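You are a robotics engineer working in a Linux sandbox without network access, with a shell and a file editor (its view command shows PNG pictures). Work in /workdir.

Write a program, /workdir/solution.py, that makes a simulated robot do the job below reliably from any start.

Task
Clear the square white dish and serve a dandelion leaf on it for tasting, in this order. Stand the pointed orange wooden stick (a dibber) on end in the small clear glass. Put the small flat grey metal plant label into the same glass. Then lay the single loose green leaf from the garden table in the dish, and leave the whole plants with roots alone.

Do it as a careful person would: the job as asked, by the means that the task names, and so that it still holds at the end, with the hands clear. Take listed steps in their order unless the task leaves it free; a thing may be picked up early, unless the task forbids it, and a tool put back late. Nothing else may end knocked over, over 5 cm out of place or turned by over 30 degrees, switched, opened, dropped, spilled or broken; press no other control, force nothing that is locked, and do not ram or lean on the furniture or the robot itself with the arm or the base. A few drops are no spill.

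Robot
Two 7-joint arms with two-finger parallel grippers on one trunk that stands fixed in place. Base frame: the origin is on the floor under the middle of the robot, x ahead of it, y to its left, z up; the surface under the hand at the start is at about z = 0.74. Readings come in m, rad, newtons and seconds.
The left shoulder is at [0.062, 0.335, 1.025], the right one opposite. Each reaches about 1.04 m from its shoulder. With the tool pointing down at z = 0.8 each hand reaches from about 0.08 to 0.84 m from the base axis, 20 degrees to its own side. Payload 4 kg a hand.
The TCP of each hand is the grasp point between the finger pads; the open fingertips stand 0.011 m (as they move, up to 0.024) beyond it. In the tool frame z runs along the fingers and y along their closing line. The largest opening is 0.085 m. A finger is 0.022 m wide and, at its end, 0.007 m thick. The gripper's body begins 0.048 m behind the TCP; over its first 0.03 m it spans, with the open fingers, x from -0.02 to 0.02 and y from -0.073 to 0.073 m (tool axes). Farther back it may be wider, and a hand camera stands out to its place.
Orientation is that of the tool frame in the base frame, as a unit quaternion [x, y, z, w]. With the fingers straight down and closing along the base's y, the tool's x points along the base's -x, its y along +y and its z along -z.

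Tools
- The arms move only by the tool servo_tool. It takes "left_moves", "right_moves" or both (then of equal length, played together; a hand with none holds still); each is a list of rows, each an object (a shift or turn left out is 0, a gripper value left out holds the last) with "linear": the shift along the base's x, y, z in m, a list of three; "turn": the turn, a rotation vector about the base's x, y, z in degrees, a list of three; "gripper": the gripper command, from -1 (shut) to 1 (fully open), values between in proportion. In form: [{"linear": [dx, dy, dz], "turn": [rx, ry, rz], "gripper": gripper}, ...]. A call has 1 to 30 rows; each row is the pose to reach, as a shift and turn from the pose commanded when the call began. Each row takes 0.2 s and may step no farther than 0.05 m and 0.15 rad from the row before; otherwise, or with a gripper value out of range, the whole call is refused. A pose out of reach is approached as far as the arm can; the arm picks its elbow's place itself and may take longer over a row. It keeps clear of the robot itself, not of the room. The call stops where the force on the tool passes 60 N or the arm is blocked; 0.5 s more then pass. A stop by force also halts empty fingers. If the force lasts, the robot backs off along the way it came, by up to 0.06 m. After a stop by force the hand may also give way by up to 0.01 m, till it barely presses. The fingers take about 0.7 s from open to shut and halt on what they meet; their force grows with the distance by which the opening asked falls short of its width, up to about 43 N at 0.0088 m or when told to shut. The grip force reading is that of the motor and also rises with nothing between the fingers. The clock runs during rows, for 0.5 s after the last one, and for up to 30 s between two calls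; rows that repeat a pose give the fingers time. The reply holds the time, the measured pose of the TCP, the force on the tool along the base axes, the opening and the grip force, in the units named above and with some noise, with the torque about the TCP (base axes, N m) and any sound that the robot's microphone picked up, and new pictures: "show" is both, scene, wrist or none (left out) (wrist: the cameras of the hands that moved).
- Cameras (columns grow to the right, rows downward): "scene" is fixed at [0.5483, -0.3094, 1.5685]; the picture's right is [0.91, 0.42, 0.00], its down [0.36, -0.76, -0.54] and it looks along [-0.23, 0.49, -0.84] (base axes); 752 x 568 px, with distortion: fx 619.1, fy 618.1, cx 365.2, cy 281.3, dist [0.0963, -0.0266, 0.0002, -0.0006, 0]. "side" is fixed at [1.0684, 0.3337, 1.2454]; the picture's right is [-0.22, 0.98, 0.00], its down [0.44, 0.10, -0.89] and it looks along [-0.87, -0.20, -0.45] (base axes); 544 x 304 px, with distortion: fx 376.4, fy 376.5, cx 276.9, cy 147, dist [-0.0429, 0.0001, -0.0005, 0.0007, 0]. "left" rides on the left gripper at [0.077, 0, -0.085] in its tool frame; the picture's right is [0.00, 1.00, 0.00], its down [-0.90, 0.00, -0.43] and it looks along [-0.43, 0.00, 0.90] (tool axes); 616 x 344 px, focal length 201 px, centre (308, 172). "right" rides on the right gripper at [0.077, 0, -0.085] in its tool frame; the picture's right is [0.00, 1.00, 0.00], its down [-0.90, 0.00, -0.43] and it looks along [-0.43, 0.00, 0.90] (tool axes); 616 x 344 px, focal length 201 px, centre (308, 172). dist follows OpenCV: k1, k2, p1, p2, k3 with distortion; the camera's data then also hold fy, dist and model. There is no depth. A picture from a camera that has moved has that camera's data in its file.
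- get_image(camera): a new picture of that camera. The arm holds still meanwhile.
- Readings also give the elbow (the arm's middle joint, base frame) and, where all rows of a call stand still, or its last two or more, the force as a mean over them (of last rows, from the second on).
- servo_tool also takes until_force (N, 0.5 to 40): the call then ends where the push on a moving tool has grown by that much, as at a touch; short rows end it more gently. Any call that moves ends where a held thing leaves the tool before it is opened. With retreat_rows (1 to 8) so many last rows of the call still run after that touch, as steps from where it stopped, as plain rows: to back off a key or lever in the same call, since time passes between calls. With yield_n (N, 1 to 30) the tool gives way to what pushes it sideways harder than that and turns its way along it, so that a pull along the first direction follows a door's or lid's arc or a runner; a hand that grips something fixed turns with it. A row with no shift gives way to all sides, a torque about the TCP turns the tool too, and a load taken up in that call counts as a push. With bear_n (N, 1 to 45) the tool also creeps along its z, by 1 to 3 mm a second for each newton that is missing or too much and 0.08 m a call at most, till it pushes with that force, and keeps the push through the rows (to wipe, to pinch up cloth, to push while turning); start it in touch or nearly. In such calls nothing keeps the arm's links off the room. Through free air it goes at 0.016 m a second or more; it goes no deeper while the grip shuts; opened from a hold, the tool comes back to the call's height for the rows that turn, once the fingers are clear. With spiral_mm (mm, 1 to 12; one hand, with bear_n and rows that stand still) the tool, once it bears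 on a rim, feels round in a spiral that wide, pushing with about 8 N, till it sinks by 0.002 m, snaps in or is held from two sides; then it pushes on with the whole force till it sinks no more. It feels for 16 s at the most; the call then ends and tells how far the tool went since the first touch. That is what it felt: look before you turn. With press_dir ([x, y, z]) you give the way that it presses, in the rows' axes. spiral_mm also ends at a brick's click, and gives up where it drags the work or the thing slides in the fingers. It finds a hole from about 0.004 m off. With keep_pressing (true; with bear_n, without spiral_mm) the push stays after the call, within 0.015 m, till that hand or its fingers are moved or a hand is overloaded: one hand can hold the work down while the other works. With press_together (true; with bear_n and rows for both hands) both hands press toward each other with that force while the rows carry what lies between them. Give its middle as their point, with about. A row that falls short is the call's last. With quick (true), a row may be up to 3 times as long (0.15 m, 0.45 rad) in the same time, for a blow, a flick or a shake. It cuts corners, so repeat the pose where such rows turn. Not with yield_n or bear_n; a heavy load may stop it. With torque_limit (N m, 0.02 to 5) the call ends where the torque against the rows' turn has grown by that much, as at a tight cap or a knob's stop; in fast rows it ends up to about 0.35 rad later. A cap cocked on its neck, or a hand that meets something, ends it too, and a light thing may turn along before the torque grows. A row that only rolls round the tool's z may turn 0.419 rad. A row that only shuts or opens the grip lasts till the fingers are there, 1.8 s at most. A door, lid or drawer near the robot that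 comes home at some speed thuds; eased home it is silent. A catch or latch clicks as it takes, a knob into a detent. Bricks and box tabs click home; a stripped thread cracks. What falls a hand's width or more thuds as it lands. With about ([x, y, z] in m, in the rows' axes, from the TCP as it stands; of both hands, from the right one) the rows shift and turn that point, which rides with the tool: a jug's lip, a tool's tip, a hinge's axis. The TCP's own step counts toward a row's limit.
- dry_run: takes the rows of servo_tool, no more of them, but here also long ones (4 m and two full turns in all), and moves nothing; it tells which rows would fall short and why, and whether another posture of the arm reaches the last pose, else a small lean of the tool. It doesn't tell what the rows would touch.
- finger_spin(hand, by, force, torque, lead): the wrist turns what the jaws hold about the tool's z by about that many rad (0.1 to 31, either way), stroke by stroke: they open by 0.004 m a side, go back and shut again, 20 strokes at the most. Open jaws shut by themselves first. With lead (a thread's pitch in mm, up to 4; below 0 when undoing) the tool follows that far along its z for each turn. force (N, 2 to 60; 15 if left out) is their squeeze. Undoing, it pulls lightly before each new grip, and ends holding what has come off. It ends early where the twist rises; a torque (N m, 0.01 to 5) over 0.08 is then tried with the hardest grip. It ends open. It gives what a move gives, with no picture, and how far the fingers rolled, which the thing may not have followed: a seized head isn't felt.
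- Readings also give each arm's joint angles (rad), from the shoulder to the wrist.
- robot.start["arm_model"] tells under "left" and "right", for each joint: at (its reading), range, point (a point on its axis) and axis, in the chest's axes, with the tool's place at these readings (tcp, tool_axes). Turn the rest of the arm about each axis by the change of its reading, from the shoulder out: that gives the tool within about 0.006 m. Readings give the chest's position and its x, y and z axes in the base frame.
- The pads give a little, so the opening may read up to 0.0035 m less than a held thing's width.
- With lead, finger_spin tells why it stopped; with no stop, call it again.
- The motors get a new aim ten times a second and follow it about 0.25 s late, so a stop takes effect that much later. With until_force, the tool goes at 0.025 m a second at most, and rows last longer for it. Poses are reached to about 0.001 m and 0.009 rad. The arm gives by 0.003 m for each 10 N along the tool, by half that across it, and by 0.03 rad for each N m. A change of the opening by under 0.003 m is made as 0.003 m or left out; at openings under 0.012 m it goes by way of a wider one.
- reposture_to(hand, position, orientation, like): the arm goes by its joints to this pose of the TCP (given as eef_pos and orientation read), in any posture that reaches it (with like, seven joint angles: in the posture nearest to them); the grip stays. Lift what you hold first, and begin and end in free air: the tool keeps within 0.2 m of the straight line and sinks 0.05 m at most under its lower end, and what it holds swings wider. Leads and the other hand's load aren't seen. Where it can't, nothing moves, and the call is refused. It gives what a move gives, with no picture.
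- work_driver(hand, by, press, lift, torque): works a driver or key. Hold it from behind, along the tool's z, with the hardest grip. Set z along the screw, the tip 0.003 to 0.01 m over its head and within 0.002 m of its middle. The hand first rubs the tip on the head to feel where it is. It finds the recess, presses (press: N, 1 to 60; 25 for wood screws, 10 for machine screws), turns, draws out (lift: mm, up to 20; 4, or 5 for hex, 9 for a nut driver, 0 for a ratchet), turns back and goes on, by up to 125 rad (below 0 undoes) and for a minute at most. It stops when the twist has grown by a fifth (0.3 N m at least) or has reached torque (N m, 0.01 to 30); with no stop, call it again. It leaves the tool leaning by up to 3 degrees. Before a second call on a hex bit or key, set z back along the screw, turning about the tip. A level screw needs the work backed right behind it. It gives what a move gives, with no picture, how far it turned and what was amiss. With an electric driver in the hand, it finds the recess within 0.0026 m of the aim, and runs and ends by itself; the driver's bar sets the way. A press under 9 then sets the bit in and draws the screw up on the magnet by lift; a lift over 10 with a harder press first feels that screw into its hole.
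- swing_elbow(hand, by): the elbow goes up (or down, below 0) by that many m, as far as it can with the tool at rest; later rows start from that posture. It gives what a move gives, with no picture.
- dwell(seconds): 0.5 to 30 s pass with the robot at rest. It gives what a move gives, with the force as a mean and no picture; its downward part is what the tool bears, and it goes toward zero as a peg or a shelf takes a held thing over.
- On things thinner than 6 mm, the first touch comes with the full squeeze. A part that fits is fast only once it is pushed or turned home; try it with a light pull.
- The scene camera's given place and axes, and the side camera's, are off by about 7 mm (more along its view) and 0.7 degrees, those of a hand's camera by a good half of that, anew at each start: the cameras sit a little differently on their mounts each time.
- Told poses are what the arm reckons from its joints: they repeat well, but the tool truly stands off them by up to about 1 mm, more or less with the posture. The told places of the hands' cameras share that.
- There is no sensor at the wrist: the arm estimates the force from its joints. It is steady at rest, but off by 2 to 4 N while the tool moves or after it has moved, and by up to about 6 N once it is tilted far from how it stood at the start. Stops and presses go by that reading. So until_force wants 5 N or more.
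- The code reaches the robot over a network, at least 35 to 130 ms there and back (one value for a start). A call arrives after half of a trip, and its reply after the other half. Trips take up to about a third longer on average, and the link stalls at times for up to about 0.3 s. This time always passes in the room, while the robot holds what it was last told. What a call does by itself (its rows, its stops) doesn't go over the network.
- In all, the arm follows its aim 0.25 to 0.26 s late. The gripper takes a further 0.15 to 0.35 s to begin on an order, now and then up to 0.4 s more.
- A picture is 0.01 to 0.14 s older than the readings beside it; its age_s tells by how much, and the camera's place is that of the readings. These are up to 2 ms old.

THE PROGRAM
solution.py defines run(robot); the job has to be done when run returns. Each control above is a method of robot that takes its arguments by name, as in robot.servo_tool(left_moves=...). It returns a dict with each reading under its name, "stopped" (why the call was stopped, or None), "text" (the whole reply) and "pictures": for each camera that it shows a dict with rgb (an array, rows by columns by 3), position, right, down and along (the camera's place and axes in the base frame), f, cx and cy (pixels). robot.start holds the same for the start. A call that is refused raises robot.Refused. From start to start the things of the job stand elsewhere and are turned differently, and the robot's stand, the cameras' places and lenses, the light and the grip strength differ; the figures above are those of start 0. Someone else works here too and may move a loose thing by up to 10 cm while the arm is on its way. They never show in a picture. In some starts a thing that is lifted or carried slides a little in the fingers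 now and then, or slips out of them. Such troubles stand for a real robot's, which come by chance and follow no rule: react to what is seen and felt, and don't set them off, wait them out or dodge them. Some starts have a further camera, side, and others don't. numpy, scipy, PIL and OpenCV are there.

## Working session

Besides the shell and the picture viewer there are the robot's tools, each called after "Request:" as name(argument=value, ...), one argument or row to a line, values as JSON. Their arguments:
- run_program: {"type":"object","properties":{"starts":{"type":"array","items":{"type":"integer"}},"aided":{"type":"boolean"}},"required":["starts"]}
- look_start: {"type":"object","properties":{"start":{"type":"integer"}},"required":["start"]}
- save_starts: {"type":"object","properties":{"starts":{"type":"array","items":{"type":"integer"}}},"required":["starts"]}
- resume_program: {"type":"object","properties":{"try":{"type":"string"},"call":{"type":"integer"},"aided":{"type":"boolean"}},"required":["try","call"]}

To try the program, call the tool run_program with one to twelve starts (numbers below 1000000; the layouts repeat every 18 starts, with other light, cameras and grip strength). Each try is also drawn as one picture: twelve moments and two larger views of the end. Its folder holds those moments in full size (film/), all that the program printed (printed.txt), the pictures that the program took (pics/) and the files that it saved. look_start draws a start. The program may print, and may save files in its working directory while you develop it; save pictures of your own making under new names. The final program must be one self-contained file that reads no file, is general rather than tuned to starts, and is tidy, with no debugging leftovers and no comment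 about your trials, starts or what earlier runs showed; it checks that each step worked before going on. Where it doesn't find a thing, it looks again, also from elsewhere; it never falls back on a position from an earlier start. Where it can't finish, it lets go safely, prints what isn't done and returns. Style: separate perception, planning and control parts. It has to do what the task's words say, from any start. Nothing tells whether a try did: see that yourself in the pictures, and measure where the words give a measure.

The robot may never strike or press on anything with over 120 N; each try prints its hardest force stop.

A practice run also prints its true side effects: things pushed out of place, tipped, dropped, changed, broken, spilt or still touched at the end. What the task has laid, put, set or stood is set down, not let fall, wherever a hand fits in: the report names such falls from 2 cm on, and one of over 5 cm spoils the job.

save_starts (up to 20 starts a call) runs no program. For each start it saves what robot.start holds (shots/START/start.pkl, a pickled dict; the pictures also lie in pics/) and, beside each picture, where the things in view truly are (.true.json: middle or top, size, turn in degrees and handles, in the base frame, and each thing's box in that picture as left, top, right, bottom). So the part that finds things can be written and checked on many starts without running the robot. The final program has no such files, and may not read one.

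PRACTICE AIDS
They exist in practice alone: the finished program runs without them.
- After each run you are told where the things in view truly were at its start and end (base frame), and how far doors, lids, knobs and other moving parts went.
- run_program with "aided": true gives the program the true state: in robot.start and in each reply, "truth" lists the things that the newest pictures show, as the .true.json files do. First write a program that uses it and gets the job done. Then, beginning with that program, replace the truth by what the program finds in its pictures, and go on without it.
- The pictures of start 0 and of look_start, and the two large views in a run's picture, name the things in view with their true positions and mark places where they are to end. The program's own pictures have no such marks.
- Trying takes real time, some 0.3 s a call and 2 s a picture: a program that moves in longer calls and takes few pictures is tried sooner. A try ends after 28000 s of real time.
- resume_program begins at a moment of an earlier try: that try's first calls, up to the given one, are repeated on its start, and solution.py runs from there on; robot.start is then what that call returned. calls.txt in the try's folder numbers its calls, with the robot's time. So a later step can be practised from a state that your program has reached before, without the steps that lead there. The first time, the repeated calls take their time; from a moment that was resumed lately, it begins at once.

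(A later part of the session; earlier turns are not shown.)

```bash
cd /workdir && cat src/b1_camera.py src/b2_detect.py
```

```text
# ---- The hand's shape, in the tool frame ----

FULL_OPENING = 0.085
FINGER_TIP = 0.024
LENS = np.array([0.077, 0.0, -0.085])


def low_edge(tilt):
    """The middle of the fingers' lowest edge when the tool is tilted."""
    return np.array([math.copysign(0.011, tilt), 0.0, FINGER_TIP])


def finger_tip(width):
    """How far the fingertips stand beyond the TCP; they draw back as they open."""
    return FINGER_TIP - 0.013 * (max(width - 0.03, 0.0) / (FULL_OPENING - 0.03)) ** 2


def gripper_boxes(width):
    """Boxes (x, y and z ranges) that enclose the fingers and their links."""
    half, tip = width / 2, finger_tip(width)
    boxes = [((-0.011, 0.011), (half, half + 0.008), (tip - 0.004, tip)),
             ((-0.011, 0.011), (half, half + 0.013), (tip - 0.037, tip - 0.004)),
             ((-0.020, 0.020), (half, half + 0.026), (-0.075, tip - 0.040)),
             ((-0.022, 0.022), (0.0, 0.045), (-0.095, -0.054))]
    outer = np.linspace(half + 0.030, max(0.067, half + 0.031), 6)
    back = np.linspace(tip - 0.037, -0.075, 7)
    boxes += [((-0.016, 0.016), (half, y), (low, high)) for y, high, low in zip(outer, back, back[1:])]
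    return boxes + [(x, (-y[1], -y[0]), z) for x, y, z in boxes]


WRIST_BOXES = [((-0.057, -0.030), (-0.018, 0.018), (-0.120, -0.080)),
               ((0.065, 0.103), (-0.015, 0.015), (-0.118, -0.078)),
               ((0.038, 0.088), (-0.046, 0.046), (-0.165, -0.135)),
               ((-0.042, 0.042), (-0.042, 0.042), (-0.360, -0.095))]


# ======================================================================================
# Perception
# ======================================================================================

WOOD = np.array([135.0, 118.0, 106.0])   # pictures are balanced so that the table has this colour


@dataclass
class Calibration:
    """What the pictures tell about the hand camera's mount and its colours."""
    shift: np.ndarray
    twist: np.ndarray
    gains: np.ndarray


class View:
    """One picture of the hand camera together with the place it was taken from."""

    def __init__(self, picture, pose, width, calibration):
        self.picture, self.pose, self.width = picture, pose, width
        self.raw = np.asarray(picture["rgb"], np.float32)
        self.focal = np.array([picture["f"], picture.get("fy", picture["f"])], float)
        self.centre = np.array([picture["cx"], picture["cy"]], float) - 0.5
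        if picture.get("dist") is not None:
            matrix = np.vstack([np.c_[np.diag(self.focal), self.centre], UP])
            self.raw = cv2.undistort(self.raw, matrix, np.array(picture["dist"], float))
        self.calibrate(calibration)
        self.open = self.unhidden()

    def calibrate(self, calibration):
        p, rot = self.picture, self.pose.rot
        self.position = np.array(p["position"]) + rot @ calibration.shift
        self.axes = Rotation.from_rotvec(rot @ calibration.twist).apply([p["right"], p["down"], p["along"]])
        self.rgb = self.raw * calibration.gains.astype(np.float32)

    def project(self, points):
        local = (np.asarray(points) - self.position) @ self.axes.T
        return local[..., :2] / np.maximum(local[..., 2:], 1e-3) * self.focal + self.centre

    def unhidden(self):
        """1 where the picture shows the room, 0 where it shows the gripper."""
        mask = np.ones(self.raw.shape[:2], np.uint8)
        for box in gripper_boxes(self.width):
            corners = self.project(self.pose.to_base(list(itertools.product(*box))))
            cv2.fillConvexPoly(mask, cv2.convexHull(corners.round().astype(np.int32)), 0)
        return cv2.erode(mask, np.ones((5, 5), np.uint8)).astype(np.float32)

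    def sample(self, image, points):
        """The image's values at a 2-D array of points, and which of the points are in sight."""
        pixels = self.project(points).astype(np.float32)
        values = cv2.remap(image, pixels, None, cv2.INTER_LINEAR, borderMode=cv2.BORDER_REPLICATE)
        return values, cv2.remap(self.open, pixels, None, cv2.INTER_LINEAR) > 0.99


class Grid:
    """A level lattice of points; pictures are mapped onto it to be seen from straight above."""

    def __init__(self, centre, half, cell):
        self.cell = cell
        x, y = (c + cell * np.arange(-round(h / cell), round(h / cell) + 1)
                for c, h in zip(centre, np.broadcast_to(half, 2)))
        self.xy = np.stack(np.meshgrid(x, y, indexing="ij"), -1)

    def at(self, z):
        return np.dstack([self.xy, np.full(self.xy.shape[:2], z)])

    def blur(self, image, sigma):
        return cv2.GaussianBlur(image.astype(np.float32), (0, 0), sigma / self.cell)

    def mean(self, views, feature, heights):
        """The mean of feature(rgb) over the views and heights, and how many views saw each cell."""
        total, count = 0.0, 0.0
        for view in views:
            image = feature(view.rgb).astype(np.float32)
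            for z in heights:
                values, seen = view.sample(image, self.at(z))
                total, count = total + values * seen, count + seen
        return (total / np.maximum(count, 1)).astype(np.float32), count / len(heights)


WORK_AREA = Grid((0.55, 0.12), (0.37, 0.56), 0.002)


def grey(rgb):
    return rgb.mean(-1)


def calibrate(views, calibration):
    """Balance the colours, and correct the camera's mount until all views show one table top."""
    grid = Grid((0.55, 0.12), (0.25, 0.40), 0.002)
    points, colours = grid.at(TABLE), []
    for view in views:
        values, seen = view.sample(view.raw, points)
        colours.append(values[seen])
    gains = WOOD / np.median(np.concatenate(colours), 0)
    spread = np.array([0.005, 0.005, 0.01, 0.008, 0.008, 0.008])
    origin = np.r_[calibration.shift, calibration.twist]
    state = origin.copy()
    for blur in (0.008, 0.008, 0.006, 0.004, 0.004, 0.003, 0.003, 0.002, 0.002, 0.002, 0.002):
        calibration = Calibration(state[:3], state[3:], gains)
        images, slopes, weights = [], [], []
        for view in views:
            view.calibrate(calibration)
            image, seen = view.sample(np.log(grey(view.rgb) + 20), points)
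            images.append(grid.blur(image, blur) - grid.blur(image, 3 * blur))
            rays = points - view.position
            gx, gy = np.gradient(images[-1], grid.cell)
            normal = np.dstack([gx, gy, -(gx * rays[..., 0] + gy * rays[..., 1]) / rays[..., 2]])
            slopes.append(np.dstack([normal @ view.pose.rot, np.cross(rays, normal) @ view.pose.rot]))
            weights.append((grid.blur(seen, 2 * blur) > 0.95) * unit(rays)[..., 2] ** 4)
        information, pull = np.diag(spread ** -2.0), (origin - state) / spread ** 2
        for i, j in itertools.combinations(range(len(views)), 2):
            error = images[i] - images[j]
            noise = grid.blur(error ** 2, 0.012) + 1e-5
            mismatch = noise / (grid.blur(images[i] ** 2 + images[j] ** 2, 0.012) + 1e-5)
            weight = np.minimum(weights[i], weights[j]) * np.exp(-4 * mismatch) / noise * 0.01
            used = weight > 1e-3
            slope = (slopes[i] - slopes[j])[used]
            information += (slope.T * weight[used]) @ slope
            pull += slope.T @ (weight * error)[used]
        state = state + np.linalg.solve(information, pull)
    calibration = Calibration(state[:3], state[3:], gains)
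    for view in views:
        view.calibrate(calibration)
    return calibration


# ---- Colours ----

def tints(rgb):
    red, green, blue = np.moveaxis(np.log(rgb + 4), -1, 0)
    return red - green, green - blue, grey(rgb)


def colour_class(redness, yellowness, brightness):
    def mask(rgb):
        bounds = (redness, yellowness, brightness)
        return np.all([(v > low) & (v < high) for v, (low, high) in zip(tints(rgb), bounds)], 0)
    return mask


is_orange = colour_class((0.26, 0.60), (0.36, 1.1), (60, 255))
is_white = colour_class((-0.06, 0.09), (-0.12, 0.07), (165, 999))
is_wood = colour_class((0.095, 0.26), (0.02, 0.24), (45, 240))
is_leaf = colour_class((-0.70, -0.08), (0.28, 2.0), (55, 255))
is_twine = colour_class((-0.30, -0.02), (0.02, 0.30), (15, 110))
is_bowl = colour_class((0.18, 0.50), (0.28, 1.1), (50, 220))
is_pole = colour_class((0.33, 0.80), (0.10, 0.38), (25, 120))


def orangeness(rgb):
    return np.clip((rgb[..., 0] - rgb[..., 2] - 25) / 85, 0, 1) * (tints(rgb)[0] > 0.12)


def whiteness(rgb):
    return np.clip((rgb.min(-1) - 100) / 110, 0, 1)


def label_likeness(rgb):
    redness, yellowness, brightness = tints(cv2.GaussianBlur(rgb, (0, 0), 0.7))
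    too_dark, too_bright = np.log(105 / (brightness + 4)), np.log((brightness + 4) / 145)
    misses = [np.abs(redness - 0.03) / 0.045, yellowness / 0.04, too_dark / 0.3, too_bright / 0.14]
    return np.exp(-0.5 * (np.maximum(misses, 0) ** 2).sum(0))


def likeness_to(colour):
    def likeness(rgb):
        (redness, yellowness, brightness), own = tints(cv2.GaussianBlur(rgb, (0, 0), 0.6)), tints(colour)
        misses = [redness - own[0], yellowness - own[1], np.log((brightness + 4) / (own[2] + 4)) / 3]
        return np.exp(-0.5 * np.square(misses).sum(0) / 0.04 ** 2)
    return likeness


def darkness(rgb):
    return -np.log(grey(rgb) + 20)


# ---- Searching and fitting ----

def match_shape(grid, image, outside, reach, yaws=(0.0,), border=0.012):
    """For each cell, how well the image shows a shape there (inside less border), and at what yaw.

    outside(along, across) is the distance from the shape's outline, negative within.
    """
    offsets = Grid((0, 0), reach + border, grid.cell).at(0.0)
    scores = []
    for yaw in yaws:
        distance = outside(offsets @ direction(yaw), offsets @ direction(yaw + 90))
        inner, outer = distance < 0, (distance > grid.cell) & (distance < border)
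        kernel = (inner / inner.sum() - outer / outer.sum()).astype(np.float32)
        scores.append(cv2.filter2D(image, -1, kernel, borderType=cv2.BORDER_CONSTANT))
    return np.max(scores, 0), np.asarray(yaws)[np.argmax(scores, 0)]


def bar(length, width):
    return lambda along, across: np.maximum(np.abs(along) - length / 2, np.abs(across) - width / 2)


def peak(score):
    return np.unravel_index(np.argmax(score), score.shape)


def outline_contrast(views, images, outline, parameters, gap):
    """By how much the images are brighter just inside an outline than just outside, where it is in sight.

    outline(parameters, view) gives points and their outward normals.
    """
    total, count, size = 0.0, 0, 0
    for view, image in zip(views, images):
        points, normals = outline(parameters, view)
        values, seen = view.sample(image, np.stack([points - gap * normals, points + gap * normals]))
        steps = (values[0] - values[1])[seen.all(0)]
        total, count, size = total + steps.sum(), count + len(steps), len(points)
    return total / max(count, 0.3 * size)


def fit_outline(views, feature, outline, starts, scale, gaps):
    """The parameters whose outline shows the most contrast in feature(rgb), and that contrast."""
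    contrast = functools.partial(outline_contrast, views, [feature(v.rgb).astype(np.float32) for v in views], outline)
    best = max((np.array(start, float) for start in starts), key=lambda p: contrast(p, gaps[0]))
    for gap in gaps:
        simplex = best + np.vstack([np.zeros(len(best)), np.diag(scale)]) * gap / gaps[0]
        best = optimize.minimize(lambda p: -contrast(p, gap) - contrast(p, 0.5 * gap), best, method="Nelder-Mead",
                                 options={"initial_simplex": simplex, "maxfev": 70 * len(best),
                                          "xatol": 1e-4, "fatol": 1e-4}).x
    return best, contrast(best, gaps[-1])


def steepest(views, point, count):
    """The views that see the point from nearest and most nearly straight above."""
    def rank(view):
        ray = view.position - point
        seen = view.sample(view.open, Grid(point[:2], 0.04, 0.02).at(point[2]))[1].mean()
        return seen ** 2 * unit(ray)[2] ** 4 / np.linalg.norm(ray)
    return sorted(views, key=rank, reverse=True)[:count]


# ---- The table ----

def find_table(views):
    """The round table top, from the part of its edge that faces the robot."""
    normals = np.array([direction(yaw) for yaw in range(130, 231, 2)])
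    starts = itertools.product(np.arange(0.8, 1.11, 0.03), np.arange(-0.2, 0.21, 0.05))
    best, _ = fit_outline(views, is_wood, lambda p, _: (at_height(p, TABLE) + TABLE_RADIUS * normals, normals),
                          starts, [0.02, 0.02], gaps=(0.04, 0.01))
    return Column(at_height(best, TABLE), TABLE_RADIUS, 0.0)


# ---- The dish ----

def dish_outline(parameters, _, sides=(0, 1, 2, 3)):
    x, y, yaw = parameters
    straight = DISH_HALF - DISH_CORNER
    points, normals = [], []
    for side in sides:
        normal, along = direction(yaw + 90 * side), direction(yaw + 90 * side + 90)
        points.append(DISH_HALF * normal + np.outer(np.linspace(-straight, straight, 15), along))
        normals.append(np.tile(normal, (15, 1)))
    return np.vstack(points) + [x, y, TABLE + DISH_RIM], np.vstack(normals)


def fit_dish(views, start):
    """The dish near the start (x, y, yaw), and how clearly the fainter pair of its sides shows."""
    views = steepest(views, at_height(start, TABLE), 2)
    starts = Grid(start[:2], 0.025, 0.005).at(start[2]).reshape(-1, 3)
    best, _ = fit_outline(views, whiteness, dish_outline, starts, [0.004, 0.004, 4], gaps=(0.005, 0.002))
    images = [whiteness(view.rgb) for view in views]
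    contrast = min(outline_contrast(views, images, functools.partial(dish_outline, sides=pair), best, 0.002)
                   for pair in ((0, 2), (1, 3)))
    return Dish(at_height(best, TABLE), best[2]), contrast


def find_dish(views, grid, known=None):
    """The white square.  Only near its known place may it be partly hidden: larger white things lie about too."""
    image, seen = grid.mean(views, is_white, [TABLE + DISH_RIM])
    groups, _ = ndimage.label((image > 0.5) | (seen < 0.5))
    possible, starts = np.bincount(groups.ravel())[groups] * grid.cell ** 2 < 0.022, []
    if known:
        possible |= known.outside(grid.at(0.0)) < 0.11
        starts.append([*known.centre[:2], known.yaw])
    shape = Dish(np.zeros(3), 0.0)
    score, yaws = match_shape(grid, image * possible, lambda a, b: shape.outside(np.dstack([a, b, 0 * a])), 0.085,
                              np.arange(0, 90, 7.5), border=0.02)
    cell = peak(score)
    if score[cell] > 0.35:
        starts.append([*grid.xy[cell], yaws[cell]])
    dish, contrast = max((fit_dish(views, start) for start in starts), key=lambda fit: fit[1], default=(None, 0))
    return dish if contrast > 0.3 else None


# ---- The glass ----

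def ring_scores(views, grid):
    """How much each cell looks like the middle of the glass's rim, a thin dark circle."""
    def shifted(image, offset):
        matrix = np.float32([[1, 0, -offset[1] / grid.cell], [0, 1, -offset[0] / grid.cell]])
        return cv2.warpAffine(image, matrix, image.shape[::-1])

    def beside(image, offset):
        return np.array([shifted(image, offset), shifted(image, -offset)])

    single, total, count = len(views) == 1, 0.0, 0.0
    for view in views:
        points = grid.at(TABLE + GLASS_RIM)
        image, seen = view.sample(darkness(view.rgb), points)
        image = grid.blur(image, 0.0007)
        steepness = 1 if single else unit(points - view.position)[..., 2] ** 6
        weight = (ndimage.binary_erosion(seen, iterations=3) * steepness).astype(np.float32)
        for yaw in np.arange(0, 180, 11.25):
            radial = direction(yaw)
            crossing = np.maximum(image - beside(image, 0.003 * direction(yaw + 90)).mean(0), 0)
            ridge = image - beside(image, 0.003 * radial).max(0) - crossing
            ridge = np.clip(beside(ridge, 0.0006 * radial).max(0) / 0.04, 0, 1) * weight
            total += beside(ridge, GLASS_RADIUS * radial).sum(0)
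            count += beside(weight, GLASS_RADIUS * radial).sum(0)
    return total / (32.0 if single else count + 6.0)


def glass_candidates(views, grid, others, count, known=None):
    """The likeliest places of the glass with their scores; at its known place a fainter rim will do."""
    score = ring_scores(views, grid)
    if known:
        score += 0.14 * known.covers(grid.xy, 0.008 - GLASS_RADIUS)
    for column in others:
        score[column.covers(grid.xy, 0.015)] = 0
    found = []
    for _ in range(count):
        cell = peak(score)
        found.append((at_height(grid.xy[cell], TABLE), float(score[cell])))
        score[np.linalg.norm(grid.xy - grid.xy[cell], axis=-1) < 0.04] = 0
    return found


# ---- Things to keep clear of ----

def find_column(views, grid, free, mask, radius, wall, height, levels, threshold):
    """A round thing in the free cells whose outer `wall` is in the mask at the given levels."""
    image, seen = grid.mean(views, mask, [TABLE + z for z in levels])
    image = image[tuple(ndimage.distance_transform_edt(seen < 0.5, return_distances=False, return_indices=True))]
    score = free * match_shape(grid, image, lambda a, b: np.abs(np.hypot(a, b) - radius + wall / 2) - wall / 2,
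                               radius, border=0.02)[0]
    cell = peak(score)
    return Column(at_height(grid.xy[cell], TABLE), radius, height) if score[cell] > threshold else None


def find_pole(views, grid, free):
    """The parasol's pole stands where its red-brown strip begins, seen from each camera outward."""
    votes, points = 0.0, grid.at(TABLE)
    for view in views:
        mask = is_pole(view.rgb) * view.open
        away = unit((points - view.position) * [1, 1, 0])
        shaft = np.minimum(view.sample(mask, points)[0], view.sample(mask, points + 0.03 * away)[0])
        before, seen = view.sample(mask, points - 0.035 * away)
        votes = votes + free * grid.blur(shaft * (1 - before) * seen, 0.008)
    return Column(points[peak(votes)], 0.024, 1.5) if votes.max() > 0.15 else None


def find_obstacles(views, top, dish):
    grid = Grid((0.60, 0.12), (0.42, 0.62), 0.003)
    free = top.covers(grid.xy) & (dish is None or dish.outside(grid.at(0.0)) > 0.02)
    spool = find_column(views, grid, free, is_twine, 0.036, 0.036, 0.079, (0.04, 0.06, 0.077), 0.2)
    bowl = find_column(views, grid, free, is_bowl, 0.140, 0.140, 0.112, (0.11,), 0.3)
    ashtray = find_column(views, grid, free, whiteness, 0.040, 0.006, 0.027, (0.026,), 0.2)
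    return [column for column in (spool, bowl, ashtray, find_pole(views, grid, free)) if column]


def behind(view, points, column):
    """Which of the points on the table the view shows through or behind the column."""
    rays = (view.position - points) / (view.position - points)[..., 2:]
    heights = np.linspace(0, min(column.height, 0.12), 5)
    return np.min([column.distance(points + height * rays) for height in heights], 0) < 0.002


# ---- The dibber ----

def dibber_outline(rod, view):
    stations = np.r_[0.002, 0.005, np.arange(0.01, 0.122, 0.004)] - DIBBER_LENGTH / 2
    middles = rod.at(stations)
    across = unit(np.cross(rod.axis, middles - view.position))
    radii = dibber_radius(stations)[:, None]
    points, normals = [middles + radii * across, middles - radii * across], [across, -across]
    for sign, radius in ((-1, 0.008), (1, 0.0035)):
        ball = rod.at(sign * (DIBBER_LENGTH / 2 - radius))
        side = unit(np.cross(rod.axis, ball - view.position))
        out = sign * unit(np.cross(ball - view.position, side))
        fan = np.radians(np.linspace(-35, 35, 6))[:, None]
        normals.append(np.cos(fan) * out + np.sin(fan) * side)
        points.append(ball + radius * normals[-1])
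    return np.vstack(points), np.vstack(normals)


def fit_dibber(views, place, starts, scale):
    """Fit the dibber, which place(*parameters) puts somewhere; returns it and the contrast."""
    best, contrast = fit_outline(views, orangeness, lambda p, view: dibber_outline(place(*p), view), starts,
                                 scale, gaps=(0.004, 0.002, 0.0015))
    return place(*best), contrast


def resting(x, y, yaw, dish, length, thickness, balance=0.0):
    """A long thing as it lies at that place: on the table, in the dish or across its rim."""
    stations, slopes = np.linspace(-0.48, 0.48, 65) * length, np.linspace(-0.6, 0.6, 241)
    ground = dish.surface(np.array([x, y, 0.0]) + np.outer(stations, direction(yaw))) + thickness(stations)
    heights = (ground - np.outer(slopes, stations)).max(1)
    lowest = np.argmin(heights + balance * slopes + 1e-4 * np.abs(slopes))
    return Rod(np.array([x, y, heights[lowest]]), unit(direction(yaw) + slopes[lowest] * UP))


def resting_dibber(x, y, yaw, dish):
    return resting(x, y, yaw, dish, DIBBER_LENGTH, dibber_radius, DIBBER_BALANCE)


def find_lying_dibber(views, grid, dish):
    place = functools.partial(resting_dibber, dish=dish)
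    z = TABLE + 0.015
    image = grid.mean(views, is_orange, [z])[0]
    score, yaws = match_shape(grid, image, bar(DIBBER_LENGTH - 0.01, 0.014), 0.066, np.arange(0, 180, 7.5))
    score -= 3 * np.maximum(grid.blur(image, 0.03) - 0.22, 0)   # an orange thing far larger than the dibber
    cell = peak(score)
    if score[cell] < 0.3:
        return None
    near = steepest(views, at_height(grid.xy[cell], z), 2)
    starts = [[*(grid.xy[cell] + shift * direction(yaws[cell])[:2]), yaws[cell] + flip]
              for flip in (0, 180) for shift in (-0.012, 0.0, 0.012)]   # across the rim it may tip either way
    rod, contrast = max((fit_dibber(near, place, [start], [0.004, 0.004, 4]) for start in starts),
                        key=lambda fit: fit[1])
    return rod if contrast > 0.3 else None


def leaning_starts(foot_radius, rim_radius, rise):
    """Feet and slopes of the ways in which a long thing can lean in the glass."""
    feet = [np.zeros(2)] + [foot_radius * direction(yaw)[:2] for yaw in range(0, 360, 45)]
    return [[*foot, *((rim_radius * direction(yaw)[:2] - foot) / rise)] for foot in feet for yaw in range(0, 360, 15)]


def find_standing_dibber(views, glass):
    def place(x, y, lean_x, lean_y):
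        axis = unit([lean_x, lean_y, 1.0])
        return Rod(glass.centre + [x, y, GLASS_FLOOR + 0.008] + (DIBBER_LENGTH / 2 - 0.008) * axis, axis)

    rod, contrast = fit_dibber(views, place, leaning_starts(0.011, 0.019, 0.041), [0.004, 0.004, 0.08, 0.08])
    return rod if contrast > 0.25 and flat_distance(rod.at(-0.055), glass.centre) < GLASS_RADIUS else None


# ---- The label ----

def label_outline(rod, across):
    sides = rod.at(np.linspace(-0.025, 0.025, 14))
    width = np.outer(np.linspace(-0.002, 0.002, 4), across)
    points = [sides + across * LABEL_WIDTH / 2, sides - across * LABEL_WIDTH / 2,
              rod.at(LABEL_LENGTH / 2) + width, rod.at(-LABEL_LENGTH / 2) + width]
    normals = np.repeat([across, -across, rod.axis, -rod.axis], [14, 14, 4, 4], 0)
    return np.vstack(points), normals


def resting_label(x, y, yaw, dish):
    return resting(x, y, yaw, dish, LABEL_LENGTH, lambda stations: 0.001)


def find_lying_label(view, grid, top, dish, others):
    """A grey strip; its outline is then fitted by its own shade, which tells it from its shadow."""
    def outline(p, _):
        return label_outline(resting_label(*p, dish), direction(p[2] + 90))

    z = TABLE + 0.008
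    free = top.covers(grid.xy, -0.005) & ~np.any([behind(view, grid.at(TABLE), column) for column in others], 0)
    image = grid.mean([view], label_likeness, [z])[0] * free
    score, yaws = match_shape(grid, image, bar(LABEL_LENGTH - 0.004, LABEL_WIDTH - 0.002), 0.03,
                              np.arange(0, 180, 7.5), border=0.007)
    cell = peak(score)
    if score[cell] < 0.15:
        return None
    rough = Rod(at_height(grid.xy[cell], z), direction(yaws[cell]))
    shade = likeness_to(np.median(view.sample(view.rgb, rough.at(np.linspace(-0.02, 0.02, 21))[None])[0][0], 0))
    best, contrast = max((fit_outline([view], lambda rgb: shade(rgb) * np.sqrt(label_likeness(rgb)), outline,
                                      [[*rough.at(shift)[:2], yaws[cell]]], [0.003, 0.003, 5], gaps=(0.003, 0.0018))
                          for shift in (-0.008, 0.0, 0.008)), key=lambda fit: fit[1])
    return resting_label(*best, dish) if contrast > 0.48 and flat_distance(best, rough.centre) < 0.02 else None


def news(view, earlier, point):
    """The view with all painted out that an earlier one from about the same place shows too, near the point."""
    corners = point + 0.05 * np.array([direction(yaw) for yaw in (0, 90, 180, 270)])
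    warp = cv2.getPerspectiveTransform(*(v.project(corners).astype(np.float32) for v in (earlier, view)))
    old = cv2.warpPerspective(earlier.rgb, warp, view.open.shape[::-1])
    change = np.abs(cv2.GaussianBlur(np.log((view.rgb + 20) / (old + 20)), (0, 0), 1.0)).max(-1)
    painted = copy.copy(view)
    painted.rgb = np.where(change[..., None] > 0.09, view.rgb, WOOD.astype(np.float32))
    return painted


def label_in_glass(views, earlier, glass):
    """How clearly the views agree on a label that leans in the glass and is not in the earlier views."""
    def outline(p, view):
        axis = unit([p[2], p[3], 1.0])
        rod = Rod(glass.centre + [p[0], p[1], GLASS_FLOOR] + LABEL_LENGTH / 2 * axis, axis)
        return label_outline(rod, 0.8 * unit(np.cross(axis, rod.centre - view.position)))

    views = [news(*pair, glass.centre + 0.02 * UP) for pair in zip(views, earlier)]
    return fit_outline(views, label_likeness, outline, leaning_starts(0.014, 0.023, 0.049),
                       [0.003, 0.003, 0.06, 0.06], gaps=(0.003,))[1]


# ---- The leaf ----

def leaf_shape(points, z):
    """The leaf that the points show, straightened out along its stem; None if the shape is no leaf."""
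    axis, across = np.linalg.svd(points - points.mean(0), full_matrices=False)[2]
    along = (points - points.mean(0)) @ axis
    along = -along if along.max() > -along.min() else along   # the blade is broadest toward its tip
    if not 0.07 < np.ptp(along) < 0.15 or np.ptp(points @ across) > 0.06:
        return None
    station = max(along.max() - LEAF_LENGTH / 2 - LEAF_GRIP, along.min() + 0.004)
    grip = points[np.abs(along - station) <= np.abs(along - station).min() + 0.004].mean(0)
    ahead = points[(along > station) & (along < station + 0.06)].mean(0)
    axis = unit(at_height(ahead - grip, 0.0))
    return Rod(at_height(grip, z) + LEAF_GRIP * axis, axis)


def find_leaf(views, grid):
    """The green shape that is as large as one leaf and lies by itself; a whole plant is far larger."""
    z = TABLE + 0.002
    image, seen = grid.mean(views, is_leaf, [z])
    green = cv2.morphologyEx((image > 0.4).astype(np.uint8), cv2.MORPH_OPEN, np.ones((2, 2), np.uint8)) > 0
    groups, count = ndimage.label(ndimage.distance_transform_edt(~green) * grid.cell < 0.012)
    unknown = seen < 0.5
    unknown[[0, -1], :] = unknown[:, [0, -1]] = True
    shapes = [grid.xy[green & (groups == index)] for index in range(1, count + 1) if not unknown[groups == index].any()]
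    leaves = (leaf_shape(points, z) for points in sorted(shapes, key=len, reverse=True)
              if 0.0005 < len(points) * grid.cell ** 2 < 0.0032)
    return next(filter(None, leaves), None)


def leaf_in_fingers(view):
    window = Grid((0.026, 0.0), (0.010, 0.014), 0.001).at(FINGER_TIP)
    return view.sample(is_leaf(view.rgb).astype(np.float32), view.pose.to_base(window))[0].mean() > 0.08


def leaf_in_dish(view, dish):
    grid = Grid(dish.centre[:2], 0.11, 0.0015)
    green = grid.at(0.0)[grid.mean([view], is_leaf, [dish.centre[2] + 0.010])[0] > 0.4]
    return len(green) * grid.cell ** 2 > 0.0007 and (dish.outside(green) < 0).mean() > 0.93
```

```bash
cd /workdir && cat xs2.py src/z_dev.py; ls runs | tail -15; ls runs/055_start220 2>/dev/null | head
```

```text
def run(robot):
    import random
    job=Job(robot);hand=job.hand;out=open('trials.txt','w');rnd=random.Random(int(1e4*robot.start['left_eef_pos'][0]))
    Hand(robot, "right").swing_aside(RIGHT_SHOULDER, RIGHT_REST)
    job.accomplish(job.survey, lambda: job.world.glass)
    o=[]
    def spy(name,tag):
        f=getattr(job,name)
        def g(*a):o.append(tag(*a));return f(*a)
        setattr(job,name,g)
    spy('perch_dibber',lambda:'PERCH')
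    where='start'
    for trial in range(N):
        del o[:];held=None;t0=hand.reply['time']
        for _ in range(4):
            try:
                held=job.pick_dibber();d=job.seen['dibber']
                o.append('(el %.0f off %.0f bite %.1f tilt %.0f w %.1f)'%(elevation_of(d.axis),-1e3*held.centre[0]/held.axis[0],1e3*(FINGER_TIP-held.at(-held.centre[0]/held.axis[0])[2]),math.degrees(math.asin(held.axis[2])),hand.width*1e3))
                job.hover_over_glass(dibber_stands,held);o.append(_dev(DN,job.last_view,held,-DIBBER_LENGTH/2));break
            except Setback as s:
                held=None;o.append('slip' if 'left the tool' in str(s) else '<'+str(s)[:60]+'>');say('!!',s);job.let_go()
                if 'nowhere' in str(s):break
        builtins.print('%.0f'%t0,where,'ok' if held else 'FAILED',*o,file=out,flush=True)
        if not held:break
        dish=job.world.dish
        for _ in range(400):
            kind=rnd.choice(['near','any','table'])
            if kind=='near':a,b,y=rnd.uniform(0.03,0.13),rnd.uniform(-0.04,0.04),rnd.uniform(-30,30)
            elif kind=='any':a,b,y=rnd.uniform(-0.06,0.06),rnd.uniform(-0.06,0.06),rnd.uniform(-180,180)
            else:a,b,y=rnd.uniform(-0.06,0.18),rnd.uniform(-0.2,0.1),rnd.uniform(-180,180)
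            c=dish.centre+a*direction(161)+b*direction(251)
            goal=resting_dibber(*c[:2],161+y,dish);p=carried(hand.pose,held.out_of(hand.pose),goal)
            p=placing(turn_onto(tool(161+y,-20)@held.axis,goal.axis)@tool(161+y,-20),held.centre,goal.centre)
            p=p.shifted(max(0.002,0.002-job.world.headroom(p.to_base(hand_points(0.026,True))))*UP)
            if job.world.room(p.to_base(job.body(0.026)))>0.012 and job.world.top.covers(goal.at(np.array([-0.06,0.06])),-0.04).all() and hand.reaches([p]):break
        where='%s(%.0f,%.0f,%.0f)'%(kind,a*1e3,b*1e3,y);say('=== put',where)
        try:
            job.approach([[p.shifted(0.04*UP),p]],'put');job.carry_out([p.shifted(0.01*UP)],step=0.02);job.feel([p])
        except Setback as s: where+='*';job.let_go()
        job.release(0.024);hand.move([hand.pose.shifted(0.04*UP)],step=0.02)
        job.seen['dibber']=goal
N=20


# ---------------- development harness ----------------
import pickle, builtins, time as _time, traceback
_D=[0];_LOG=[];_T={};_OUT=[];_NOW=[0.0,0]
def say(*a):
    _OUT.append('[%5.1f c%d] '%tuple(_NOW)+' '.join(map(str,a)))
def print(*a):
    say('!!',*a);builtins.print('[%.0f]'%_NOW[0],*[str(x)[:90] for x in a])
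def _f(v,k=1000,n=1): return '('+','.join(('%.'+str(n)+'f')%(x*k) for x in v)+')'
class _Spy:
    def __init__(s,robot): s._r=robot;s.start=robot.start;s._note('start',{},robot.start)
    def _note(s,name,k,r):
        _LOG.append((name,k,r))
        if name!='start':_NOW[1]+=1
        _NOW[0]=r.get('time',_NOW[0])
        if r.get('pictures'):
            _T.clear()
            for t in r.get('truth') or []:
                if 'top' not in t:_T[t['name']]=t
        if name=='servo_tool' and 'left_moves' in k and ('until_force' in k or r['stopped'] or 'linear' not in k['left_moves'][0] and 'show' not in k):
            say('   servo',_f(r['left_eef_pos']),'w',r['left_width'],'gf',r['left_grip_force'],'F',r['left_contact_force'],(r['stopped'] or '')[:70])
        if name=='dry_run' and 'short' in r['text']: say('   dry',r['text'][:100])
    def __getattr__(s,name):
        if name=='Refused':return s._r.Refused
        def call(**k):
            r=getattr(s._r,name)(**k);s._note(name,k,r);return r
        return call
def _rod(r): return r and _f(r.centre)+' yaw %.1f el %.1f'%(yaw_of(r.axis),elevation_of(r.axis))
def _tr(n):
    t=_T.get(n)
    return '| T '+_f(t['centre'],n=0)+' %s %s %s'%(t.get('yaw',''),t.get('tilt',''),t.get('top_z','')) if t else ''
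def _dev(n,v,h,s):
    t=_T.get(n)
    if not t:return ''
    ax=h.out_of(v.pose).axis
    a=max((sg*direction(t['yaw'],e*t['tilt']) for sg in(1,-1) for e in(1,-1)),key=lambda a:a@ax)
    T=Rod(np.array(t['centre']),a).into(v.pose);e=T.at(s)-h.at(s)
    return 'true end %s mid %s ang %.0f'%(_f(e),_f(T.centre-h.centre),math.degrees(math.acos(min(1,a@ax))))+(' SLID' if np.linalg.norm(e)>0.005 else '')
def _watch(name,show):
    f=globals()[name]
    def g(*a,**k):
        t=_time.process_time();_C[0]*=_D[0]>0;_D[0]+=1
        try:r=f(*a,**k)
        finally:_D[0]-=1
        if not _D[0]:say(name,'%.1fs'%(_time.process_time()-t),show(r,*a))
        return r
    globals()[name]=g
_fo=fit_outline;_C=[0]
def fit_outline(*a,**k):
    r=_fo(*a,**k);_C[0]=max(_C[0],round(float(r[1]),2));return r
DN,LN,FN,GN,SN='wooden dibber','zinc plant label','dandelion leaf','small glass','square dish'
_watch('find_lying_dibber',lambda r,*a:f'{_rod(r)} c{_C[0]} {_tr(DN)}')
_watch('find_standing_dibber',lambda r,*a:f'{_rod(r)} c{_C[0]} {_tr(DN)}')
_watch('find_lying_label',lambda r,*a:f'{_rod(r)} c{_C[0]} {_tr(LN)}')
_watch('find_leaf',lambda r,*a:f'{_rod(r)} {_tr(FN)}')
_watch('find_dish',lambda r,*a:f'{r and _f(r.centre)} {r and round(r.yaw%90,1)} c{_C[0]} {_tr(SN)}')
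_watch('find_obstacles',lambda r,*a:[_f(c.centre[:2],n=0) for c in r])
_watch('glass_candidates',lambda r,*a:f'{[(_f(c[:2]),round(s,2)) for c,s in r]} {_tr(GN)}')
for _n in ('label_in_glass','leaf_in_fingers','leaf_in_dish'): _watch(_n,lambda r,*a:f'{round(float(r),2)} {_tr(LN)}')
_watch('calibrate',lambda r,*a:f'{_f(r.shift)} {_f(r.twist,57.3,2)}')
for _n in ('dibber_grasps','dibber_stands','label_drags','label_grasps','label_holds','label_pinches','label_perches','label_drops','leaf_grasps','leaf_lays'):
    _watch(_n,lambda r,*a:len(r))
def _pose(p): return _f(p.pos)+' h%.0f z%s'%(p.heading(),_f(p.rot[:,2],1,2))
_ff=Job.approach
def _ff2(s,plans,what,width=None):
    a=_ff(s,plans,what,width);p=a[min(2 if len(a)==4 else 1,len(a)-1)]
    say('chose',what,_pose(p),'room %.1f'%(1000*s.world.hand_room([p],round(width or s.hand.width,3))));return a
Job.approach=_ff2
def _inhand(s,tag):
    if s.load and len(s.load.points)==21 and s.robot.start.get('truth'):
        P=s.load.points;h=Rod(P[10],unit(P[20]-P[0]));L=np.linalg.norm(P[20]-P[0])
        say('inhand',tag,'dibber' if L>0.1 else 'label',_dev(DN if L>0.1 else LN,s.view() if tag=='rel' else s.last_view,h,-L/2))
_hg=Job.hover_over_glass
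def _hg2(s,*a):
    r=_hg(s,*a);_inhand(s,'hover');return r
Job.hover_over_glass=_hg2
_rl=Job.release
def _rl2(s,w):
    _inhand(s,'rel');_rl(s,w)
Job.release=_rl2
_run=run
def run(robot):
    try: _run(_Spy(robot))
    except Exception:
        say(traceback.format_exc());raise
    finally:
        open('out.txt','w').write('\n'.join(_OUT)+'\n');pickle.dump(_LOG,open('log.pkl','wb'))
052_start206
053_start212
053_start213
053_start214
053_start215
053_start216
053_start217
053_start218
053_start219
053_start220
054_start212
054_start216
055_start203
055_start219
055_start220
calls.txt
film
film.png
log.pkl
out.txt
pics
printed.txt
solution.py
trials.txt
```

```bash
cd /workdir && for s in 203 219 220; do echo == $s; cat runs/055_start$s/trials.txt | cut -c1-220; done; grep -n "no clear way" runs/055_start220/out.txt | head -3; tail -60 runs/055_start220/out.txt | cut -c1-200
```

```text
== 203
46 start ok (el 6 off 34 bite 7.7 tilt -32 w 13.6) true end (0.2,1.6,-1.1) mid (-0.4,0.6,-0.1) ang 1
86 near(62,-21,5) ok (el 10 off 28 bite 8.6 tilt -32 w 14.0) true end (-0.8,0.4,2.0) mid (-0.3,0.8,1.2) ang 1
122 near(55,-38,-0) ok (el 9 off 28 bite 8.1 tilt -32 w 14.0) true end (0.8,-0.8,0.1) mid (0.3,0.3,0.8) ang 1
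160 near(49,29,-16) ok (el 8 off 28 bite 8.1 tilt -32 w 14.0) true end (2.3,0.4,4.5) mid (3.1,0.3,3.3) ang 1 SLID
199 any(19,4,6) ok (el 4 off 28 bite 7.4 tilt -32 w 14.0) true end (0.4,0.5,-0.7) mid (0.4,0.9,-0.8) ang 0
236 any(-42,47,-42) ok (el -11 off 19 bite 3.9 tilt -32 w 14.4) true end (-1.5,0.8,3.3) mid (0.6,0.7,0.1) ang 3
286 any(-28,-56,-145) ok (el 7 off 28 bite 7.4 tilt -32 w 14.0) true end (-6.3,1.8,6.6) mid (-1.6,1.3,0.1) ang 7 SLID
325 near(70,-28,-12) ok (el 12 off 29 bite 8.9 tilt -32 w 14.0) true end (-4.7,0.2,9.0) mid (1.2,0.4,1.1) ang 9 SLID
362 near(42,-9,-2) ok (el 7 off 27 bite 7.6 tilt -32 w 14.0) true end (-4.4,0.5,10.6) mid (1.3,0.6,2.8) ang 9 SLID
402 any(27,22,-140) ok (el -9 off 13 bite 3.2 tilt -32 w 14.4) true end (-1.2,0.7,5.2) mid (1.2,0.7,1.6) ang 4 SLID
442 any(6,-25,-147) ok (el -3 off 15 bite 3.3 tilt -12 w 14.9) true end (-1.3,0.3,2.9) mid (-0.6,0.5,-0.3) ang 3
489 any(-16,-8,-163) ok (el 4 off 29 bite 8.8 tilt -32 w 14.0) true end (-1.5,0.1,-0.1) mid (-0.9,-0.3,-1.0) ang 1
532 near(63,30,6) ok (el 11 off 27 bite 6.7 tilt -32 w 14.0) true end (1.9,-0.3,1.3) mid (1.2,-0.2,2.5) ang 1
570 any(23,-18,-147) ok (el -8 off 13 bite 3.1 tilt -32 w 14.9) true end (-7.1,-0.1,7.9) mid (-1.2,0.3,0.0) ang 9 SLID
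609 any(-1,-15,-140) ok (el -3 off 21 bite 3.8 tilt -12 w 14.4) true end (-5.0,1.0,7.9) mid (-2.5,0.9,-0.8) ang 8 SLID
649 any(-53,-0,177)* ok slip (el 3 off 14 bite 4.5 tilt -32 w 14.9) true end (-5.8,0.3,10.2) mid (0.2,0.5,2.0) ang 9 SLID
723 table(5,-96,72) ok (el 7 off 27 bite 7.3 tilt -32 w 14.0) true end (-4.2,0.3,5.8) mid (0.1,0.5,-0.2) ang 7 SLID
762 near(63,-24,-2) ok (el 10 off 28 bite 7.7 tilt -32 w 14.0) true end (-5.3,0.3,6.8) mid (-0.1,-0.0,-0.4) ang 8 SLID
800 any(36,18,-146) ok (el -10 off 13 bite 4.0 tilt -32 w 14.4) true end (-2.3,0.7,5.0) mid (0.2,0.9,1.3) ang 4 SLID
843 table(3,-17,-31) ok (el -3 off 15 bite 4.1 tilt -12 w 14.9) true end (1.9,0.4,2.6) mid (2.5,0.4,0.2) ang 2
== 219
47 start ok (el 6 off 35 bite 8.5 tilt -32 w 13.6) true end (0.2,-0.2,-0.9) mid (-0.5,-0.1,0.2) ang 1
84 any(-46,-56,-20) ok <the fingers are empty> (el -3 off 28 bite 4.4 tilt -5 w 13.6) true end (-0.9,0.1,8.8) mid (0.5,0.0,-0.3) ang 8 SLID
153 near(39,-28,-17) ok (el 7 off 34 bite 8.1 tilt -32 w 13.6) true end (-6.5,-0.0,8.2) mid (-0.5,0.1,0.0) ang 9 SLID
187 table(136,69,-72) ok (el -3 off 27 bite 4.0 tilt -5 w 13.6) true end (-1.1,-0.4,9.0) mid (0.3,-0.4,0.1) ang 8 SLID
232 any(-16,8,-155) ok (el 3 off 22 bite 7.7 tilt -22 w 14.5) true end (-6.8,0.8,7.1) mid (-2.4,0.4,-1.8) ang 9 SLID
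272 near(84,-25,-4) ok (el -14 off 21 bite 7.0 tilt -12 w 13.9) true end (-1.3,-0.2,9.9) mid (1.2,-0.2,1.2) ang 8 SLID
320 near(48,-14,-16) ok (el 8 off 29 bite 8.3 tilt -32 w 13.9) true end (-6.5,0.0,8.7) mid (-0.5,-0.5,0.7) ang 9 SLID
355 table(112,16,-74) ok (el -3 off 27 bite 4.5 tilt -5 w 13.9) true end (-2.1,0.2,10.2) mid (-0.4,0.3,0.3) ang 9 SLID
402 table(144,-92,19) ok (el -3 off 27 bite 4.6 tilt -5 w 13.9) true end (-0.6,0.6,10.6) mid (1.1,0.3,0.6) ang 9 SLID
453 near(108,-36,27) ok (el -3 off 28 bite 3.9 tilt -5 w 13.6) true end (-2.4,-0.1,3.2) mid (-0.8,-0.1,-6.4) ang 9
500 any(1,-26,-57) ok (el 4 off 15 bite 5.4 tilt -32 w 14.8) true end (-4.6,0.7,5.8) mid (-0.0,0.4,-0.7) ang 7 SLID
538 near(77,-34,-18) ok (el -14 off 22 bite 7.2 tilt -12 w 14.5) true end (-2.3,0.3,10.5) mid (0.2,0.1,1.8) ang 8 SLID
588 near(33,30,-12) ok (el 6 off 39 bite 8.5 tilt -32 w 12.8) true end (-6.3,-0.6,7.9) mid (-0.4,-0.5,-0.2) ang 9 SLID
626 table(111,14,-27)* ok (el 6 off 39 bite 8.0 tilt -32 w 12.8) true end (-5.5,-0.5,7.8) mid (0.1,-0.5,0.1) ang 9 SLID
668 near(52,-28,15) ok (el 8 off 28 bite 8.3 tilt -32 w 13.9) true end (-5.0,-0.0,9.0) mid (0.9,-0.2,1.0) ang 9 SLID
708 any(41,-25,-126) ok (el -2 off 17 bite 7.9 tilt -32 w 15.7) true end (-5.3,-0.2,5.5) mid (-1.4,0.2,0.0) ang 6 SLID
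747 table(104,-51,-56) ok (el -3 off 28 bite 4.5 tilt -5 w 13.6) true end (-0.7,0.7,9.1) mid (0.8,0.4,0.2) ang 8 SLID
792 near(51,-17,-21) ok (el 8 off 28 bite 8.2 tilt -32 w 13.9) true end (-5.2,-0.2,8.1) mid (-0.1,-0.3,1.2) ang 8 SLID
826 near(33,16,-23) ok (el 5 off 38 bite 6.0 tilt -32 w 13.3) true end (-3.5,-0.7,5.8) mid (0.5,-0.7,0.2) ang 6 SLID
866 any(52,-24,142) ok (el 19 off 28 bite 8.5 tilt -32 w 13.9) true end (-6.4,0.5,6.9) mid (-0.5,0.3,-1.2) ang 9 SLID
== 220
48 start ok (el 6 off 33 bite 8.3 tilt -32 w 13.6) true end (1.4,0.6,-0.8) mid (0.6,-0.0,0.6) ang 2
91 table(115,-160,51) ok (el -3 off 27 bite 4.4 tilt -5 w 14.0) true end (0.1,0.4,-0.5) mid (0.1,-0.3,-0.6) ang 1
148 near(115,26,-15) ok (el -3 off 28 bite 4.1 tilt -5 w 13.6) true end (0.9,-0.5,2.3) mid (1.2,-0.2,-0.3) ang 2
197 near(120,14,8) FAILED (el -8 off 16 bite 6.9 tilt -5 w 14.8) <there is no clear way to the glass> (el -8 off 16 bite 7.3 tilt -5 w 14.8) <there is no clear way to the glass> (el -8 off 16 bite 6.9 tilt -5 w 14.8) <th
99:[214.8 c131] !! there is no clear way to the glass
115:[240.3 c149] !! there is no clear way to the glass
131:[266.5 c167] !! there is no clear way to the glass
[199.4 c123] dibber_grasps 0.2s 18
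[203.8 c125] chose the dibber (388.2,222.3,766.4) h170 z(0.23,-0.04,-0.97) room 87.9
[204.6 c126] find_dish 0.2s (526.5,191.8,740.0) 71.7 c0.74 | T (528,191,749) 72.0 1 
[204.6 c126] find_lying_dibber 2.7s (407.4,218.5,752.3) yaw 170.2 el -8.3 c0.87 | T (408,218,752) 170.0 51 
[204.6 c126] dibber_grasps 0.2s 18
[211.5 c129]    servo (388.2,221.9,766.4) w 0.0264 gf 0.0 F [-0.3, 0.3, 2.3] 
[213.2 c130]    servo (388.2,221.9,766.6) w 0.0148 gf 23.1 F [-0.5, 0.4, 2.5] 
[214.8 c131] dibber_stands 0.0s 0
[214.8 c131] !! there is no clear way to the glass
[219.4 c134]    servo (388.3,222.2,766.8) w 0.0148 gf 22.6 F [-1.1, 0.7, 3.3] stopped in row 12 (left hand): the force on the tool changed by as muc
[220.2 c135] inhand rel dibber true end (-11.3,0.0,-42.7) mid (1.1,-0.2,0.8) ang 42 SLID
[221.9 c136]    servo (388.5,222.2,766.9) w 0.0236 gf 0.1 F [-0.7, 0.6, 3.0] 
[225.0 c139] chose a viewpoint (366.1,225.6,862.1) h170 z(0.17,-0.03,-0.98) room 109.1
[225.7 c140] find_dish 0.3s (526.4,192.1,740.0) 71.5 c0.81 | T (528,191,749) 72.0 1 
[225.7 c140] find_lying_dibber 1.9s (407.8,219.9,752.3) yaw 169.7 el -8.3 c0.79 | T (408,219,752) 170.0 51 
[225.7 c140] dibber_grasps 0.1s 18
[225.7 c141] dibber_grasps 0.2s 18
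[230.7 c143] chose the dibber (388.6,223.4,766.4) h170 z(0.23,-0.04,-0.97) room 89.1
[231.4 c144] find_dish 0.1s (526.4,192.0,740.0) 71.9 c0.74 | T (528,191,749) 72.0 1 
[231.4 c144] find_lying_dibber 1.5s (407.8,219.7,752.3) yaw 169.7 el -8.3 c0.88 | T (408,219,752) 170.0 51 
[231.4 c144] dibber_grasps 0.1s 18
[237.0 c147]    servo (388.8,223.2,766.2) w 0.026 gf 0.0 F [0.3, 0.3, 3.2] 
[238.8 c148]    servo (388.8,223.3,766.3) w 0.0148 gf 22.6 F [0.2, 0.7, 3.6] 
[240.3 c149] dibber_stands 0.0s 0
[240.3 c149] !! there is no clear way to the glass
[244.6 c152]    servo (389.1,223.4,766.5) w 0.0148 gf 22.8 F [-0.8, 1.3, 3.4] 
[245.3 c153] inhand rel dibber true end (-11.5,0.2,-43.0) mid (0.9,-0.3,0.6) ang 42 SLID
[247.1 c154]    servo (389.0,223.4,766.4) w 0.0236 gf 0.1 F [-0.7, 1.1, 3.5] 
[250.2 c157] chose a viewpoint (366.6,227.2,862.1) h170 z(0.17,-0.03,-0.98) room 110.6
[250.9 c158] find_dish 0.3s (526.2,192.0,740.0) 71.3 c0.79 | T (528,191,749) 72.0 1 
[250.9 c158] find_lying_dibber 2.3s (408.0,220.6,752.3) yaw 169.2 el -8.3 c0.8 | T (409,220,752) 169.0 51 
[250.9 c158] dibber_grasps 0.2s 18
[250.9 c159] dibber_grasps 0.2s 18
[256.2 c161] chose the dibber (388.9,224.2,766.4) h169 z(0.23,-0.04,-0.97) room 90.1
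[257.0 c162] find_dish 0.2s (526.2,191.8,740.0) 71.1 c0.8 | T (528,191,749) 72.0 1 
[257.0 c162] find_lying_dibber 1.6s (408.3,220.5,752.3) yaw 169.1 el -8.3 c0.87 | T (409,220,752) 169.0 51 
[257.0 c162] dibber_grasps 0.1s 18
[262.7 c165]    servo (389.1,223.6,766.6) w 0.0264 gf 0.0 F [1.0, -0.4, 0.9] 
[264.9 c166]    servo (389.1,223.6,766.7) w 0.0148 gf 22.5 F [1.1, -0.4, 0.9] 
[266.5 c167] dibber_stands 0.0s 0
[266.5 c167] !! there is no clear way to the glass
[270.8 c170]    servo (389.2,223.2,766.9) w 0.0148 gf 22.7 F [-0.5, 2.2, 2.8] 
[271.5 c171] inhand rel dibber true end (-11.3,-0.5,-42.6) mid (0.4,-0.5,-0.1) ang 41 SLID
[273.3 c172]    servo (389.4,223.1,767.2) w 0.0232 gf 0.0 F [-0.4, 2.1, 3.0] 
[276.3 c175] chose a viewpoint (367.2,228.4,862.1) h169 z(0.17,-0.03,-0.98) room 111.8
[277.1 c176] find_dish 0.3s (526.2,191.8,740.0) 71.5 c0.73 | T (528,191,749) 72.0 1 
[277.1 c176] find_lying_dibber 2.2s (407.4,219.9,752.3) yaw 169.4 el -8.3 c0.8 | T (408,219,752) 170.0 51 
[277.1 c176] dibber_grasps 0.2s 18
[277.1 c177] dibber_grasps 0.2s 18
[282.5 c179] chose the dibber (388.2,223.5,766.4) h169 z(0.23,-0.04,-0.97) room 89.2
[283.2 c180] find_dish 0.2s (526.0,191.9,740.0) 71.4 c0.75 | T (528,191,749) 72.0 1 
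[283.2 c180] find_lying_dibber 2.4s (407.2,219.9,752.3) yaw 169.5 el -8.3 c0.87 | T (408,219,752) 170.0 51 
[283.2 c180] dibber_grasps 0.2s 18
[289.9 c183]    servo (386.7,223.6,766.6) w 0.0264 gf 0.2 F [-0.7, -0.1, 3.1] 
[291.6 c184]    servo (388.4,223.6,767.0) w 0.0148 gf 22.8 F [-0.4, 0.7, 3.6] 
[293.2 c185] dibber_stands 0.0s 0
[293.2 c185] !! there is no clear way to the glass
[297.8 c188]    servo (388.2,223.4,767.4) w 0.0148 gf 22.3 F [0.0, -1.8, 2.2] stopped in row 12 (left hand): the force on the tool changed by as muc
[298.6 c189] inhand rel dibber true end (-11.1,-0.1,-41.8) mid (0.7,-0.3,0.9) ang 41 SLID
[300.4 c190]    servo (388.2,223.3,767.4) w 0.0224 gf 0.0 F [0.0, -1.9, 1.8] 
```

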